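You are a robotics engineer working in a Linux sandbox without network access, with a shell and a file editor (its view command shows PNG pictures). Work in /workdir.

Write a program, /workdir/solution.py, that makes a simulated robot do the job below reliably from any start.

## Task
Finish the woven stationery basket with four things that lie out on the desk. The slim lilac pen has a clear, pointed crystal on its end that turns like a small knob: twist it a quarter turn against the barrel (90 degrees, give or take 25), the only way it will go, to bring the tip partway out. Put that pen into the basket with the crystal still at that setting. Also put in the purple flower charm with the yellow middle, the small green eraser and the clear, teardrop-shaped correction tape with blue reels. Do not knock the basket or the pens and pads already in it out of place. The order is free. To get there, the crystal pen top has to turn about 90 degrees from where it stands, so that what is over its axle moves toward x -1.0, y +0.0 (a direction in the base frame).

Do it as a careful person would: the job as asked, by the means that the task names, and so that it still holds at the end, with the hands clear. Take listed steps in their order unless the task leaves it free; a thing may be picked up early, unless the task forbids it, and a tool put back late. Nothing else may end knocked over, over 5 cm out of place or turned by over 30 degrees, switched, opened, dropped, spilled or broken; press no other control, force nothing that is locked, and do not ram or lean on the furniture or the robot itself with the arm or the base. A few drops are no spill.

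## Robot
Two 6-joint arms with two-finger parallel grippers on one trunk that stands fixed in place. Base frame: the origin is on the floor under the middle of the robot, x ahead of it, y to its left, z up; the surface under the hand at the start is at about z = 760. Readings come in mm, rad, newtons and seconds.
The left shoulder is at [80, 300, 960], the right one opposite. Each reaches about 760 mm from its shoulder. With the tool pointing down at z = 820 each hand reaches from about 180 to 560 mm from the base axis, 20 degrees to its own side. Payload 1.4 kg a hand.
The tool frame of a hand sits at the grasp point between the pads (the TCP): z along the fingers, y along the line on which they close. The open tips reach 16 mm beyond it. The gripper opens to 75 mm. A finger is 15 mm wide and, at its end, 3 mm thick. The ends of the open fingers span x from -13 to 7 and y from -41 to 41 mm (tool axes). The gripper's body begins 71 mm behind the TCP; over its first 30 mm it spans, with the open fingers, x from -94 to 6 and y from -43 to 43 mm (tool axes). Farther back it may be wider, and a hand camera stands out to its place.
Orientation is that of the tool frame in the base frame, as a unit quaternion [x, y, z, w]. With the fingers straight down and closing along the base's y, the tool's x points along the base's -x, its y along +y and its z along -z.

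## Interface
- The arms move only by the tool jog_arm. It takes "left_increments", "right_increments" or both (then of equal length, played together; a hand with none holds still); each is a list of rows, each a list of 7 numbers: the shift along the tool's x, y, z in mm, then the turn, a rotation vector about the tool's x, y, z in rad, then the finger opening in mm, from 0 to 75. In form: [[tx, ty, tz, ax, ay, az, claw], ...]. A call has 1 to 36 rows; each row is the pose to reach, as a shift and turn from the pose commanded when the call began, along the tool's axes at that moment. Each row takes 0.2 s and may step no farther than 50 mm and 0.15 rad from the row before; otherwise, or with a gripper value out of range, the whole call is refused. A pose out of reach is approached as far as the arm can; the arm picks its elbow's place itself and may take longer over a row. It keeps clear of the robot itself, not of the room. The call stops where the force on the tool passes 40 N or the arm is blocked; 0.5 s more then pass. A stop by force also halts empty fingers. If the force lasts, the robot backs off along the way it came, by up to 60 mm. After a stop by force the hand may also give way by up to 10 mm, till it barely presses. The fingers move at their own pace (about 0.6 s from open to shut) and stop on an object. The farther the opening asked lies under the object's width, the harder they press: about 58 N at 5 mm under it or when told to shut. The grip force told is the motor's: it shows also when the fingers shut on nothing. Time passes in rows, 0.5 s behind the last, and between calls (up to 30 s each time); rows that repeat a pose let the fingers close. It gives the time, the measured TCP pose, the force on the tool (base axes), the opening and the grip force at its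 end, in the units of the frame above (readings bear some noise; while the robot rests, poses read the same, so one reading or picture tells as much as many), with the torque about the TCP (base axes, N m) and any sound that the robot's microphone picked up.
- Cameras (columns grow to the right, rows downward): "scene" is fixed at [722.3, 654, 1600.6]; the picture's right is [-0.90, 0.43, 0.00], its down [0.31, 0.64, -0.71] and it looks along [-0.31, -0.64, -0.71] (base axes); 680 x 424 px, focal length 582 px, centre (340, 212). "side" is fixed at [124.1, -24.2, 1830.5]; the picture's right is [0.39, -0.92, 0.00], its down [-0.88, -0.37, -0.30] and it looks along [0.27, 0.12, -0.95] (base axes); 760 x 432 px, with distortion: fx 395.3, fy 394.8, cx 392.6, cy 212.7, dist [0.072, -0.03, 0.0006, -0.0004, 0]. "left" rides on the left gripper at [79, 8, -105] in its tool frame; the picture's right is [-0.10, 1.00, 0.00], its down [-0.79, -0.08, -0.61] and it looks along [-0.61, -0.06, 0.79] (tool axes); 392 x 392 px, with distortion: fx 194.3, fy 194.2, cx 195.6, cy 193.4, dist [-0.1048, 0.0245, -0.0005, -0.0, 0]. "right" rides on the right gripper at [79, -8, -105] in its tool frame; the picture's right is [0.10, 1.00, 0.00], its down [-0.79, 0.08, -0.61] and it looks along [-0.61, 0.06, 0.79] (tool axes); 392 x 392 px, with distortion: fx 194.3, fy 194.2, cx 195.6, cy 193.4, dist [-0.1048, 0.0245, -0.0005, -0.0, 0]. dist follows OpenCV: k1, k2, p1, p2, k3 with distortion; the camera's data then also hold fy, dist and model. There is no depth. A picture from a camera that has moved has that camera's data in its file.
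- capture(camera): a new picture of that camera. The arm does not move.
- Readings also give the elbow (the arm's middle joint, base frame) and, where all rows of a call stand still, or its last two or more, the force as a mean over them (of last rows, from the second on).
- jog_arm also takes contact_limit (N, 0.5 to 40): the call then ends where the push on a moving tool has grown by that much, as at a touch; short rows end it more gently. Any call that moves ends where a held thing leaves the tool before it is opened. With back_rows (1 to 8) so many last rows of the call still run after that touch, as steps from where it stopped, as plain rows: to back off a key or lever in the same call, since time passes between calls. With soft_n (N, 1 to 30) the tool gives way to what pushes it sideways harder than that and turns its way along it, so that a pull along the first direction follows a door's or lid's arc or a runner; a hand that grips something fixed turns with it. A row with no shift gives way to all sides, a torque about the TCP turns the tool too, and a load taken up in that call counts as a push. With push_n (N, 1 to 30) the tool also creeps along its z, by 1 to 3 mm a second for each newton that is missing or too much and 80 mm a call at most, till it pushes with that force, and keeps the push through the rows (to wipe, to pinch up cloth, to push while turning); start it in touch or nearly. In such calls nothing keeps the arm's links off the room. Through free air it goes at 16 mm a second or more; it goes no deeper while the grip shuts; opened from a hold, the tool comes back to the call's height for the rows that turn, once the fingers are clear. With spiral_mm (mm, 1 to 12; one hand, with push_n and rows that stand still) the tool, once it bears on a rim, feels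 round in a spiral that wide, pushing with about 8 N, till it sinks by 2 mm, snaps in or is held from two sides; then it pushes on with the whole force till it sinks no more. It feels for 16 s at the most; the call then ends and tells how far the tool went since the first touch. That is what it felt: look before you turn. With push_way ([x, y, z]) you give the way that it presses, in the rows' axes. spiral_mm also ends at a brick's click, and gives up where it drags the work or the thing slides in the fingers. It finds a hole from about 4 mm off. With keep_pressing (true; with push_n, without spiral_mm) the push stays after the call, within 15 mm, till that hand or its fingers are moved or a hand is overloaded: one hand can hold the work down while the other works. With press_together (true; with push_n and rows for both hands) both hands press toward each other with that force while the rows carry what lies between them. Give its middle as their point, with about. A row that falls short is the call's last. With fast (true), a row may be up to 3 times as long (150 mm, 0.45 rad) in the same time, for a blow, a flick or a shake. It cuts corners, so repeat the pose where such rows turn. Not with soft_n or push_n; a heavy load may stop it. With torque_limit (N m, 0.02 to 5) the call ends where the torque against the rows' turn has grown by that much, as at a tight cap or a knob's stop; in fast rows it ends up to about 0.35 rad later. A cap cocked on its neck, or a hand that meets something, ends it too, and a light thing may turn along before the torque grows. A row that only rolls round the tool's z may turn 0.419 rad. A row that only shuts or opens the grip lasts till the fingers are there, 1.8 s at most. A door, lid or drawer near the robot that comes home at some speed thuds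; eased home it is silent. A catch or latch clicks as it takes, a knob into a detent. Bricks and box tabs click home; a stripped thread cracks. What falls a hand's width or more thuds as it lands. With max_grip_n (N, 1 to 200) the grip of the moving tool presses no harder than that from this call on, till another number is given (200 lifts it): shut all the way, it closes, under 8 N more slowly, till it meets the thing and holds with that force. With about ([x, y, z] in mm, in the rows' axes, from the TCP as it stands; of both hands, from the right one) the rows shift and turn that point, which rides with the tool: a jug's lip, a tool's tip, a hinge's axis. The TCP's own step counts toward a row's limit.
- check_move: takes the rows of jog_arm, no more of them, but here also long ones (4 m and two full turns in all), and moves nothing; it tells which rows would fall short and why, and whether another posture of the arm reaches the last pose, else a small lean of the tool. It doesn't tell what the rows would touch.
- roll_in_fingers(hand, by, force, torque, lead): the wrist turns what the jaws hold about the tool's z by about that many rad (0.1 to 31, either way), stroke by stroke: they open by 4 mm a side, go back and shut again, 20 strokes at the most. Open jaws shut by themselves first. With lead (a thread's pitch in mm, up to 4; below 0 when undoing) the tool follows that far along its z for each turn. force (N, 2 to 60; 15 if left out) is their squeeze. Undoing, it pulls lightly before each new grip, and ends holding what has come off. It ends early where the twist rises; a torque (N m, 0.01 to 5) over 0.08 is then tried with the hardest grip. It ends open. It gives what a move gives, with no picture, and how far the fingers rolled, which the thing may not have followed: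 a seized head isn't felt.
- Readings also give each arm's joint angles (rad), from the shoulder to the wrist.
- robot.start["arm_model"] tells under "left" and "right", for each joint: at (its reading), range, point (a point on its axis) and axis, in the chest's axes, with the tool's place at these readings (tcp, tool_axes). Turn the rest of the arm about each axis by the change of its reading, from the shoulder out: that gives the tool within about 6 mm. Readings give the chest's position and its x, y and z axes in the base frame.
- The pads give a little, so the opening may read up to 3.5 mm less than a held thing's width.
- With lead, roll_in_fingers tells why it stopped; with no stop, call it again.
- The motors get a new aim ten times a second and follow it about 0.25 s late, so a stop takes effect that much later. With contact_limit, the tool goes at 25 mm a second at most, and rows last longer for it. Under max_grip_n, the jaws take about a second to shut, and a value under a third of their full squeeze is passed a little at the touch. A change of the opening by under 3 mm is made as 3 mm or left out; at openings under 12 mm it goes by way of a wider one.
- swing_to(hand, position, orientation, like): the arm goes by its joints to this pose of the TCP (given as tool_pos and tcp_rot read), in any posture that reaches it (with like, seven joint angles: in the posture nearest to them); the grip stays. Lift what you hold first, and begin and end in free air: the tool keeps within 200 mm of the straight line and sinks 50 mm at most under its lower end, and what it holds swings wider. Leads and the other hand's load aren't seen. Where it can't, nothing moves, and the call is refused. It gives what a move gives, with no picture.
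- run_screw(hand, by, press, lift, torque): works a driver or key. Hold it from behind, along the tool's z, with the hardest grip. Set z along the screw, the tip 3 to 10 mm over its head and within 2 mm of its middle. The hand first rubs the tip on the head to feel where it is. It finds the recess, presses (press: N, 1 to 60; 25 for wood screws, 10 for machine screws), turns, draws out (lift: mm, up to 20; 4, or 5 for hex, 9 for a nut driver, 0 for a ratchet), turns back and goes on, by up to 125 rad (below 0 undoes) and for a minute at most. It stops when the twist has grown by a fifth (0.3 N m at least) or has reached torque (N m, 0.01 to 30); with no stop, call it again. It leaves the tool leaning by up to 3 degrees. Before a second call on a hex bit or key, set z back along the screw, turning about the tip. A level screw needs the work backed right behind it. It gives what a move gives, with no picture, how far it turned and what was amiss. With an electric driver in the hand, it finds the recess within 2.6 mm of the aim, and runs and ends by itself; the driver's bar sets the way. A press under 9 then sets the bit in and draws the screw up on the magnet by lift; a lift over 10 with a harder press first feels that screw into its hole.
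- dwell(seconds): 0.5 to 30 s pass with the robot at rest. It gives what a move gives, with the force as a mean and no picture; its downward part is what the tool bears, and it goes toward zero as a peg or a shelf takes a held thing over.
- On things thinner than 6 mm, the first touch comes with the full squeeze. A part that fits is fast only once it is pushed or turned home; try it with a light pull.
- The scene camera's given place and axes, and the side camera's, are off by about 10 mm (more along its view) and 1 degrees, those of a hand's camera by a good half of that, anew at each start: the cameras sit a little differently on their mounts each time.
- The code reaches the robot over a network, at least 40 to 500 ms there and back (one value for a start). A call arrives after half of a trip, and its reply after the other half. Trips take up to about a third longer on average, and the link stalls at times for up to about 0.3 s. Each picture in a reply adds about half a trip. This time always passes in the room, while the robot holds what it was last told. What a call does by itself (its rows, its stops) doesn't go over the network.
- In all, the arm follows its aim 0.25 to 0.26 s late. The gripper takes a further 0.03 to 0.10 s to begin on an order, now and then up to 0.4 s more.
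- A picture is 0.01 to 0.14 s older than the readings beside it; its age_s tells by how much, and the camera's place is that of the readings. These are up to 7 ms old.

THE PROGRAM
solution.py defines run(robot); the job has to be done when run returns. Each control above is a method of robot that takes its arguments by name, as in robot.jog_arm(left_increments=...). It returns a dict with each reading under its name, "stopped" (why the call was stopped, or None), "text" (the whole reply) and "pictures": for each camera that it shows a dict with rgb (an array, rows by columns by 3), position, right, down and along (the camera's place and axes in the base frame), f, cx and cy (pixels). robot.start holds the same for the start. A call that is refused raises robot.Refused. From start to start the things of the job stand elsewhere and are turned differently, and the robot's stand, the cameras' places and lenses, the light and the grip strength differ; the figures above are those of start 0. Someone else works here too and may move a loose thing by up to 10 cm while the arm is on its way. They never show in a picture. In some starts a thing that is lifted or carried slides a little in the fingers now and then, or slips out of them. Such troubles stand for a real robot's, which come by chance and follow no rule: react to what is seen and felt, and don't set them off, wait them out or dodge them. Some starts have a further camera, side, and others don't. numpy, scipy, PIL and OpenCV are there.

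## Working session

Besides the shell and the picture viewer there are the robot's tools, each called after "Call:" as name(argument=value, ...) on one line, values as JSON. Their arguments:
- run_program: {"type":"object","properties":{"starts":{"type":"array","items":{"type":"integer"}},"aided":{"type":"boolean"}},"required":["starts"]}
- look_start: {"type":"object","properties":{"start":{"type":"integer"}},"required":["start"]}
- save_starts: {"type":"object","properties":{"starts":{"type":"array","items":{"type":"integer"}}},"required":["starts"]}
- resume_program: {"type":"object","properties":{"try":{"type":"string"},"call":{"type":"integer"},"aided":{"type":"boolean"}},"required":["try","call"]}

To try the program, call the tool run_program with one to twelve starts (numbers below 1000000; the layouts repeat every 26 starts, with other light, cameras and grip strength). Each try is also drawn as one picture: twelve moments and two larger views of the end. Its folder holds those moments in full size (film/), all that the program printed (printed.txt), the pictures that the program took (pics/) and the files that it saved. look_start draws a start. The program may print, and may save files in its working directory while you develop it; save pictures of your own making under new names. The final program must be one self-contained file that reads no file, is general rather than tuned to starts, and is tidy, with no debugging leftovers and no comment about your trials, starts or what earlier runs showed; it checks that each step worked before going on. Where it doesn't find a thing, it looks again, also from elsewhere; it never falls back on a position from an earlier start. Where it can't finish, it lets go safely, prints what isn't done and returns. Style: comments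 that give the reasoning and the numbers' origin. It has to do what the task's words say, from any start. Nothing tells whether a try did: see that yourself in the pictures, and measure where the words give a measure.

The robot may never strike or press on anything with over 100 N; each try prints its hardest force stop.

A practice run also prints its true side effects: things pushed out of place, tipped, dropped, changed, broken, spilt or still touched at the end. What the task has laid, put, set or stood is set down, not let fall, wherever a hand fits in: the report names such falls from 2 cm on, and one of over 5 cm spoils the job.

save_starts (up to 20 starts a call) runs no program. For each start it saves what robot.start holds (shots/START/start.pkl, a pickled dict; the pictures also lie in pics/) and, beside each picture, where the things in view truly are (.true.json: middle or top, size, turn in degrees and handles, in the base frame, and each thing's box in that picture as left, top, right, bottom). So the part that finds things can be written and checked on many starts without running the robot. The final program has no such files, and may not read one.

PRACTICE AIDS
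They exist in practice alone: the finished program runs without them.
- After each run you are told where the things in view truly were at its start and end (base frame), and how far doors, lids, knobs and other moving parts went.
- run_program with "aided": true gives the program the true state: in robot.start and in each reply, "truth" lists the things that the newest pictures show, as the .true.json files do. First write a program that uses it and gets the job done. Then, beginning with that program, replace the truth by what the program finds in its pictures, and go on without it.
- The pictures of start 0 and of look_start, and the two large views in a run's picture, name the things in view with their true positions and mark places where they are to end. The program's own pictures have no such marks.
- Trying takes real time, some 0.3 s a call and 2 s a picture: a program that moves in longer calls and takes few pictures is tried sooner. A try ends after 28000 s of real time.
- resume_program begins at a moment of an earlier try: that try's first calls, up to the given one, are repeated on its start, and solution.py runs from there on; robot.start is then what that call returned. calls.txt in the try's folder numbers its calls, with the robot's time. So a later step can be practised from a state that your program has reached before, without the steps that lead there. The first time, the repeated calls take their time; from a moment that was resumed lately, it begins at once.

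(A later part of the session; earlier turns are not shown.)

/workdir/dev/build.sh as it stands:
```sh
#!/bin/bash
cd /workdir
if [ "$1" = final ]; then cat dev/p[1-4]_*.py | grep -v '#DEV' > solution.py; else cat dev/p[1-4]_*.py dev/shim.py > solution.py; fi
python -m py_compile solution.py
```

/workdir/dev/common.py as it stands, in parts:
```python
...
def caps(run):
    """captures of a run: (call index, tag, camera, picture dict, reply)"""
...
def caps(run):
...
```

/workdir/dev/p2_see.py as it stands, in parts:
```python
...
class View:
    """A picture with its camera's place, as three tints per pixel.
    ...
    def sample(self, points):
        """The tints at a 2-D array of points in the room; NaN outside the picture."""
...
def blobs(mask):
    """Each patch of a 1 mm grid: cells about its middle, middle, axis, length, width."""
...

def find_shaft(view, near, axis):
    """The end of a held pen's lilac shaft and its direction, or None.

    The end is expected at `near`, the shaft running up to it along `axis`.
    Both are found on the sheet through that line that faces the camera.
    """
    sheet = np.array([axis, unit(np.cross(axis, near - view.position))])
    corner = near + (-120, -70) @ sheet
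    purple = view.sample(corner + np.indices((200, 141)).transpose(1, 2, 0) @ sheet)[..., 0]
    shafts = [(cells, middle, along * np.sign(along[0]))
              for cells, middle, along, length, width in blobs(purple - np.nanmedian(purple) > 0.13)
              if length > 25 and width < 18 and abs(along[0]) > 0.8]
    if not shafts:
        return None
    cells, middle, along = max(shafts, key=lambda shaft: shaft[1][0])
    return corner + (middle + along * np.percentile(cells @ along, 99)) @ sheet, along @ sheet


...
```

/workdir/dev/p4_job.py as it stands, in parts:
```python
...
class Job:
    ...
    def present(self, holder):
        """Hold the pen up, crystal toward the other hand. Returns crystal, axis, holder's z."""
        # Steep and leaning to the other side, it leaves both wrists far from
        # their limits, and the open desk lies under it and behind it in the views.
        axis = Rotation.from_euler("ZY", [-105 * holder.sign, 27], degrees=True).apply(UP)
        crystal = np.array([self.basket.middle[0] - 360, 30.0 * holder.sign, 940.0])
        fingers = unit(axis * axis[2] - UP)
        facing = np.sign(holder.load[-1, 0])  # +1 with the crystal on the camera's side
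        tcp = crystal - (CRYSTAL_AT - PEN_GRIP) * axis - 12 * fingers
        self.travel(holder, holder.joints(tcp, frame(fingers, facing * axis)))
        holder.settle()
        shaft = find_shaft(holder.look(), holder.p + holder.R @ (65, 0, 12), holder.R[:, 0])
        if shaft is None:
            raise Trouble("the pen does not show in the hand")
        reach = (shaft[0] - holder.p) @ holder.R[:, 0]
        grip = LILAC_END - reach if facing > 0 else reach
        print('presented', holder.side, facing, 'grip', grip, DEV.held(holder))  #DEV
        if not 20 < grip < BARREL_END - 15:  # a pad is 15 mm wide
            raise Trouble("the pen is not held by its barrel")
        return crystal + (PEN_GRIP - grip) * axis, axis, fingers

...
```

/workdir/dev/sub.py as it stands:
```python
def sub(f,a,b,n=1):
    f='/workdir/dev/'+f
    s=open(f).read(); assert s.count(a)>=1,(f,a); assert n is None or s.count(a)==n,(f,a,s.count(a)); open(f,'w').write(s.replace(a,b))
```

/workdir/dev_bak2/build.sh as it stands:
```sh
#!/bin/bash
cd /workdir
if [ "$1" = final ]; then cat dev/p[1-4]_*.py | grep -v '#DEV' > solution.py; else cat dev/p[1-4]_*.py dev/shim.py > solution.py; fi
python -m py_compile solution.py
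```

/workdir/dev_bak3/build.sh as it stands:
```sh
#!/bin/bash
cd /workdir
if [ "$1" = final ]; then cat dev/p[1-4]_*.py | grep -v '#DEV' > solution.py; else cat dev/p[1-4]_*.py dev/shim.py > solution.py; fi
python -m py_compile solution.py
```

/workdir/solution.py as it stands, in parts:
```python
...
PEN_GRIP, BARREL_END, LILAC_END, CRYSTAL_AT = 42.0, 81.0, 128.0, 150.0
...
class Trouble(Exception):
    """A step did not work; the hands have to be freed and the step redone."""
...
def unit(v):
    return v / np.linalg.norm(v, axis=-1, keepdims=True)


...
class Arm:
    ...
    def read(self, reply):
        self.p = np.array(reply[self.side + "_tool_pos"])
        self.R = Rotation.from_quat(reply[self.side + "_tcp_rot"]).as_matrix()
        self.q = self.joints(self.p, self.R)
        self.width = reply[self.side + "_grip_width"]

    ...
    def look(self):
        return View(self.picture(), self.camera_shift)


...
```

View /workdir/view/tw.png

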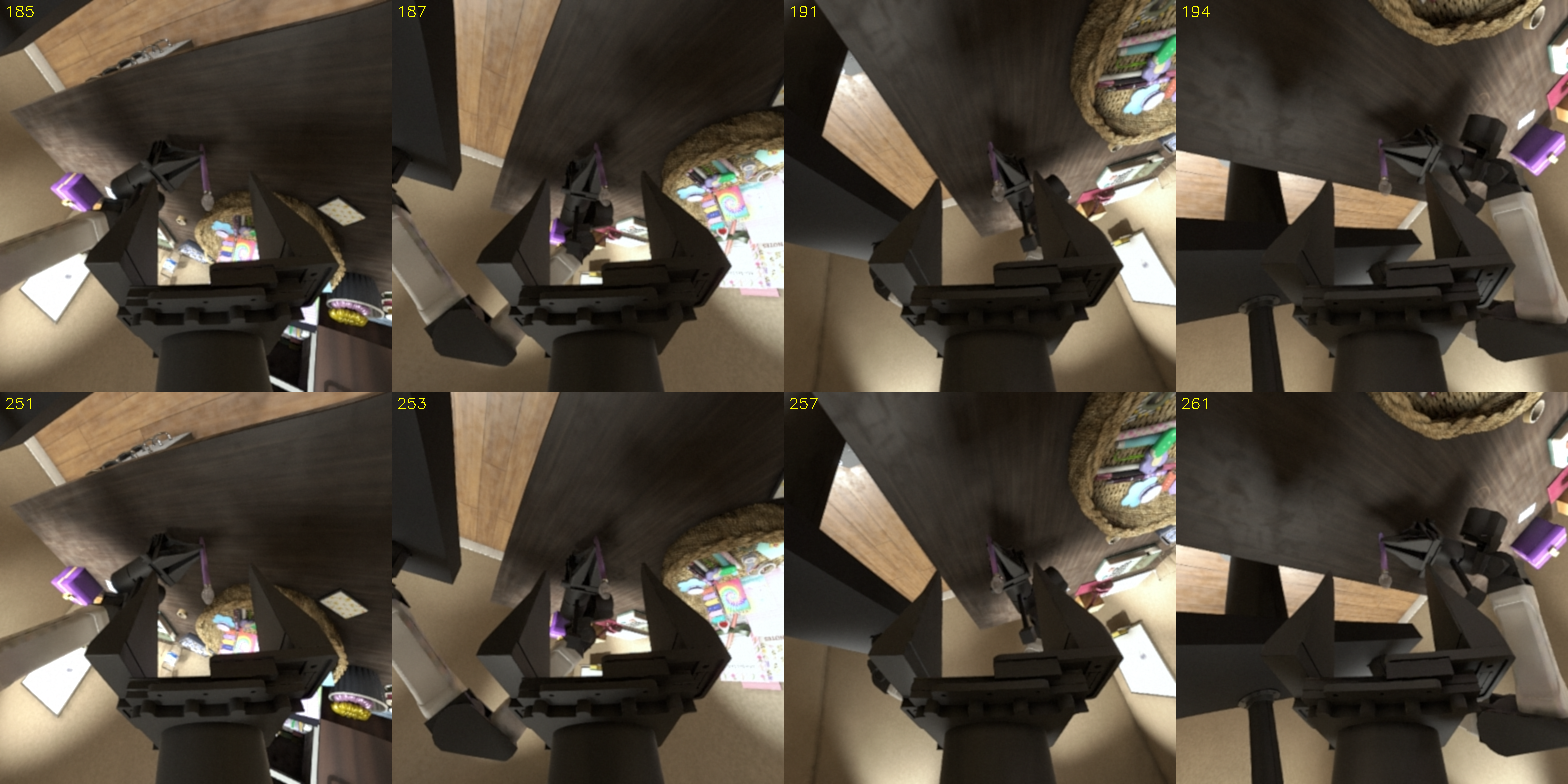

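```bash
cd /workdir; cp -r dev dev_bak4; python - <<'E'
import sys; sys.path.insert(0,'dev')
s=open('dev/p2_see.py').read()
i=s.index('def find_shaft(')
s=s[:i]+'''def find_shafts(view, near, axis):
    """The end and the direction of each strip that may be a held pen's lilac shaft.

    The end is expected at `near`, the shaft running up to it along `axis`.
    Both are found on the sheet through that line that faces the camera.
    """
    sheet = np.array([axis, unit(np.cross(axis, near - view.position))])
    corner = near + (-120, -70) @ sheet
    purple = view.sample(corner + np.indices((200, 141)).transpose(1, 2, 0) @ sheet)[..., 0]
    for cells, middle, along, length, width in blobs(purple - np.nanmedian(purple) > 0.13):
        if length > 25 and width < 18 and abs(along[0]) > 0.8:
            along = along * np.sign(along[0])
            end = middle + along * np.percentile(cells @ along, 99)
            yield corner + end @ sheet, along @ sheet


def locate_crystal(views, crystal, axis):
    """A held pen's crystal and axis, from views round that axis, or None.

    `crystal` and `axis` are where they are expected. The clear crystal hardly
    shows, so this goes by the lilac shaft: each view gives a ray to the
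    shaft's end and a plane through its length. Other purple things show in
    the background, so the strips that agree in the most views decide.
    """
    near = crystal - (CRYSTAL_AT - LILAC_END) * axis
    strips = [[None] + [(view.position, *strip) for strip in find_shafts(view, near, axis)]
              for view in views]
    best, found = (0, 0.0), None
    for choice in product(*strips):
        choice = list(filter(None, choice))
        if len(choice) < 2:
            continue
        cameras, ends, directions = np.array(choice).transpose(1, 0, 2)
        rays = unit(ends - cameras)
        across = np.eye(3) - rays[:, :, None] * rays[:, None]
        end = np.linalg.solve(across.sum(0), (across @ cameras[..., None]).sum(0)[:, 0])
        miss = np.linalg.norm(np.cross(rays, end - cameras), axis=1).max()
        along = np.linalg.svd(unit(np.cross(rays, directions)))[2][2]
        along *= np.sign(along @ axis)
        score = len(choice), -miss
        if miss < 8 and np.linalg.norm(end - near) < 65 and along @ axis > 0.9 and score > best:
            best, found = score, (end + (CRYSTAL_AT - LILAC_END) * along, along)
    print('   strips', [len(s) - 1 for s in strips], 'best', best)  #DEV
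    return found

'''
open('dev/p2_see.py','w').write(s)
from sub import sub
sub('p4_job.py','''        shaft = find_shaft(holder.look(), holder.p + holder.R @ (65, 0, 12), holder.R[:, 0])
        if shaft is None:
            raise Trouble("the pen does not show in the hand")
        reach = (shaft[0] - holder.p) @ holder.R[:, 0]
''','''        strips = find_shafts(holder.look(), holder.p + holder.R @ (65, 0, 12), holder.R[:, 0])
        ends = [(end - holder.p) @ holder.R for end, _ in strips]
        print('   ends', ends)  #DEV
        reach = max((x for x, y, _ in ends if abs(y) < 20), default=None)
        if reach is None:
            raise Trouble("the pen does not show in the hand")
''')
E
dev/build.sh; cat > dev/t46.py <<'E'
import sys; sys.path.insert(0,'/workdir'); sys.path.insert(0,'/workdir/dev')
from common import *
import solution as S, types, re
from scipy.spatial.transform import Rotation
for d in sorted(glob.glob('runs/01[4-8]_*')+glob.glob('runs/02*')):
    d=os.path.basename(d)
    try: C=caps(d)
    except Exception as e: continue
    sh={}
    for l in open(f'runs/{d}/printed.txt'):
        m=re.match(r'(left|right) shift \[(.*?)\]',l)
        if m: sh[m[1]]=np.array(m[2].split(),float)
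    groups=[]
    for c in C:
        if 'present' in c[1]:
            groups.append([])
            p=np.array(c[4][c[2]+'_tool_pos']);R=Rotation.from_quat(c[4][c[2]+'_tcp_rot']).as_matrix()
            print(d,'present',[((e-p)@R).round() for e,_ in S.find_shafts(S.View(c[3],sh[c[2]]),p+R@(65,0,12),R[:,0])])
        elif 'twist' in c[1]: groups[-1].append(c)
    for g in groups:
        new=len(g) in (4,7)
        for cs,aside,so in ((g[:4],50,55),(g[4:],0,12)) if new else ((g[:3],None,45),(g[3:],0,12)):
            if not cs or aside is None: continue
            c=cs[0];p=np.array(c[4][c[2]+'_tool_pos']);R=Rotation.from_quat(c[4][c[2]+'_tcp_rot']).as_matrix()
            cr=p-R@(aside,0,-so)
            f=S.locate_crystal([S.View(c[3],sh[c[2]]) for c in cs],cr,-R[:,2])
            print('      ',len(cs),None if f is None else ((f[0]-cr).round(1),np.degrees(np.arccos(-f[1]@R[:,2])).round(1)))
E
python dev/t46.py | awk '/strips/{printf "%s",$0;next}{print}' | cut -c1-170
```

```text
014_start0 present [array([58., -0., 12.])]
   strips [1, 1, 2] best (3, -0.7417000998510734)       3 (array([-2.6,  1.6,  0.1]), 1.2)
014_start17 present [array([91.,  1., 12.])]
   strips [2, 1, 1] best (3, -3.2878806102965945)       3 (array([-4.4,  4.7, 16.3]), 0.8)
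015_start0 present [array([62., -0., 12.])]
   strips [1, 1, 2] best (3, -0.727813529907361)       3 (array([-3. ,  2.6, -1.3]), 0.5)
015_start1 present [array([89., -1., 12.])]
   strips [1, 1, 1] best (3, -2.979982417037699)       3 (array([1.8, 0.9, 3.1]), 0.5)
015_start17 present [array([88.,  1., 12.])]
   strips [2, 1, 1] best (3, -2.9900824854043853)       3 (array([-4.1,  3.2,  2.5]), 0.4)
015_start25 present [array([94.,  1., 12.])]
   strips [1, 1, 1] best (3, -0.7628475677408298)       3 (array([ 2.1, -2.2,  3.6]), 1.0)
016_start10 present [array([58.,  0., 12.])]
   strips [1, 1, 1] best (3, -3.2453211120069327)       3 (array([-2.1,  2.1,  1.6]), 0.6)
016_start12 present [array([85., -2., 12.])]
   strips [1, 1, 1] best (3, -2.550706613337937)       3 (array([-0.6,  2.3,  1.7]), 1.0)
016_start16 present [array([94., -0., 12.])]
   strips [1, 1, 1] best (3, -1.7990100436741627)       3 (array([2.1, 2. , 4.6]), 0.7)
016_start18 present [array([61.,  0., 12.])]
   strips [2, 1, 2] best (3, -2.446697442122131)       3 (array([-1.2, -1.6,  2.3]), 0.7)
016_start21 present [array([73., -5., 12.])]
016_start24 present [array([95., -1., 12.])]
   strips [1, 1, 1] best (3, -2.4765180339206725)       3 (array([0.3, 2.5, 4.3]), 0.2)
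018_start11 present [array([53., -1., 12.])]
   strips [1, 1, 1] best (3, -2.884460967067772)       3 (array([-1.9,  0.4,  4.1]), 0.3)
018_start13 present [array([90., -2., 12.])]
   strips [1, 1, 1] best (3, -3.44141195599116)       3 (array([ 1.1,  0.7, -3.6]), 0.4)
018_start14 present [array([89.,  1., 12.])]
   strips [1, 1, 1] best (3, -4.665181443147092)       3 (array([0.1, 5. , 3.1]), 1.5)
018_start21 present [array([90., -2., 12.])]
   strips [1, 1, 1] best (3, -1.0859544659897131)       3 (array([-0.2,  2.1,  5.6]), 1.1)
020_start13 present [array([89., -2., 12.])]
   strips [1, 1, 1] best (3, -1.7473487852717318)       3 (array([ 2.3, -0.6, -0.8]), 0.4)
020_start14 present [array([91., -0., 12.])]
   strips [1, 1, 1] best (3, -4.307247665815034)       3 (array([-0.7,  4.5,  2.6]), 0.6)
020_start15 present [array([88., -0., 12.])]
   strips [1, 1, 1] best (3, -1.87023557412279)       3 (array([ 0.2, -1.6, -0. ]), 0.3)
020_start19 present [array([87., -2., 12.])]
   strips [1, 1, 1] best (3, -2.4720881974557076)       3 (array([3.6, 1.8, 5.3]), 0.2)
020_start20 present [array([90.,  1., 12.])]
   strips [1, 1, 1] best (3, -2.9389501389454344)       3 (array([-1.8, -1.7,  4.2]), 1.5)
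020_start22 present [array([95., -2., 12.])]
020_start22 present [array([95., -1., 12.])]
020_start22 present [array([88., -1., 12.])]
   strips [1, 1, 1] best (3, -3.340760822019167)       3 (array([-7.3,  7.5, -0. ]), 3.7)
020_start23 present [array([88., -0., 12.])]
   strips [1, 1, 2] best (3, -0.6290465687445163)       3 (array([2. , 0.2, 7.6]), 0.5)
021_start22 present [array([95., -0., 12.])]
   strips [1, 1, 1, 1] best (4, -1.6928007080753766)       4 (array([  9.4,  18. , -27.6]), 10.8)
   strips [1, 1, 1] best (3, -5.099428158752025)       3 (array([8.7, 0.2, 8.9]), 1.0)
021_start30 present [array([83., -1., 12.])]
   strips [1, 1, 1, 1] best (4, -1.2000988309773717)       4 (array([-10.8, -22.6,  11.7]), 6.8)
   strips [2, 1, 1] best (3, -1.6243333502515627)       3 (array([-2.8, -0.1,  2.2]), 1.5)
021_start38 present [array([86., -1., 12.])]
   strips [1, 1, 1, 1] best (4, -1.3653078433449997)       4 (array([ 1.2, -8.3, -5.8]), 3.1)
   strips [2, 1, 1] best (3, -1.3347587472320306)       3 (array([-3.1, -3.1,  1.6]), 0.2)
021_start48 present [array([95., -2., 12.])]
   strips [1, 1, 1, 1] best (4, -2.1432418992313558)       4 (array([ 12.5,  19.1, -26.3]), 10.4)
   strips [1, 1, 1] best (3, -6.093171463640453)       3 (array([ 8.3, -1. ,  8.6]), 1.1)
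022_start29 present [array([87., -0., 12.])]
   strips [1, 1, 1, 2] best (4, -1.6580591171371866)       4 (array([-16.6,   2.9, -10.7]), 4.5)
   strips [1, 1, 1] best (3, -3.2682838907626928)       3 (array([ 3.1,  1. , -2.5]), 0.7)
022_start42 present [array([93.,  0., 12.])]
022_start42 present [array([90.,  0., 12.])]
022_start42 present [array([94.,  0., 12.])]
022_start42 present [array([93.,  0., 12.])]
022_start42 present [array([92.,  0., 12.])]
022_start42 present [array([94.,  0., 12.])]
   strips [1, 2, 1, 1] best (4, -2.087431365885714)       4 (array([12.3, -4.3, -8.7]), 2.3)
   strips [1, 2, 1, 1] best (4, -1.834136681164012)       4 (array([12.5, -4.2, -6.6]), 2.3)
   strips [1, 2, 1, 1] best (4, -2.023981341300509)       4 (array([11.9, -3.1, -7.7]), 2.1)
   strips [1, 2, 1, 1] best (4, -1.4077396375471904)       4 (array([10.5, -0.5, -8.8]), 2.5)
   strips [1, 2, 1, 1] best (4, -1.706379246140427)       4 (array([12.3, -1.6, -8.2]), 2.5)
   strips [1, 1, 1, 1] best (4, -1.308039935149962)       4 (array([10.2, -2.2, -8.6]), 1.4)
   strips [1, 1, 1] best (3, -0.5083073924824709)       3 (array([ 0.5, -3.2,  1.9]), 0.6)
022_start56 present [array([84., -1., 12.])]
   strips [1, 1, 1, 1] best (4, -1.506925491614983)       4 (array([ -9.4, -22.8,  12.3]), 7.5)
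   strips [2, 1, 1] best (3, -1.9596334056426792)       3 (array([-4.9,  0.6, -0.3]), 1.1)
022_start74 present [array([91., -0., 12.])]
022_start74 present [array([54., -0., 12.])]
022_start74 present [array([92., -1., 12.])]
   strips [1, 1, 1, 1] best (4, -1.5886398093397325)       4 (array([ 10.7,  14.5, -29.6]), 8.4)
   strips [1, 2, 1, 1] best (4, -1.1930153314523142)       4 (array([  6.6,   8.5, -26.9]), 10.5)
   strips [1, 1, 1, 1] best (4, -1.077926412705228)       4 (array([ 16.2,  12.4, -28.6]), 9.8)
   strips [1, 1, 1] best (3, -5.526119974020876)       3 (array([ 5.5,  3.7, 11.8]), 0.8)
```

```bash
cd /workdir; sed -i 's/if miss < 8 and/if miss < 10 and/' dev/p2_see.py; dev/build.sh
```

```text
(no output)
```

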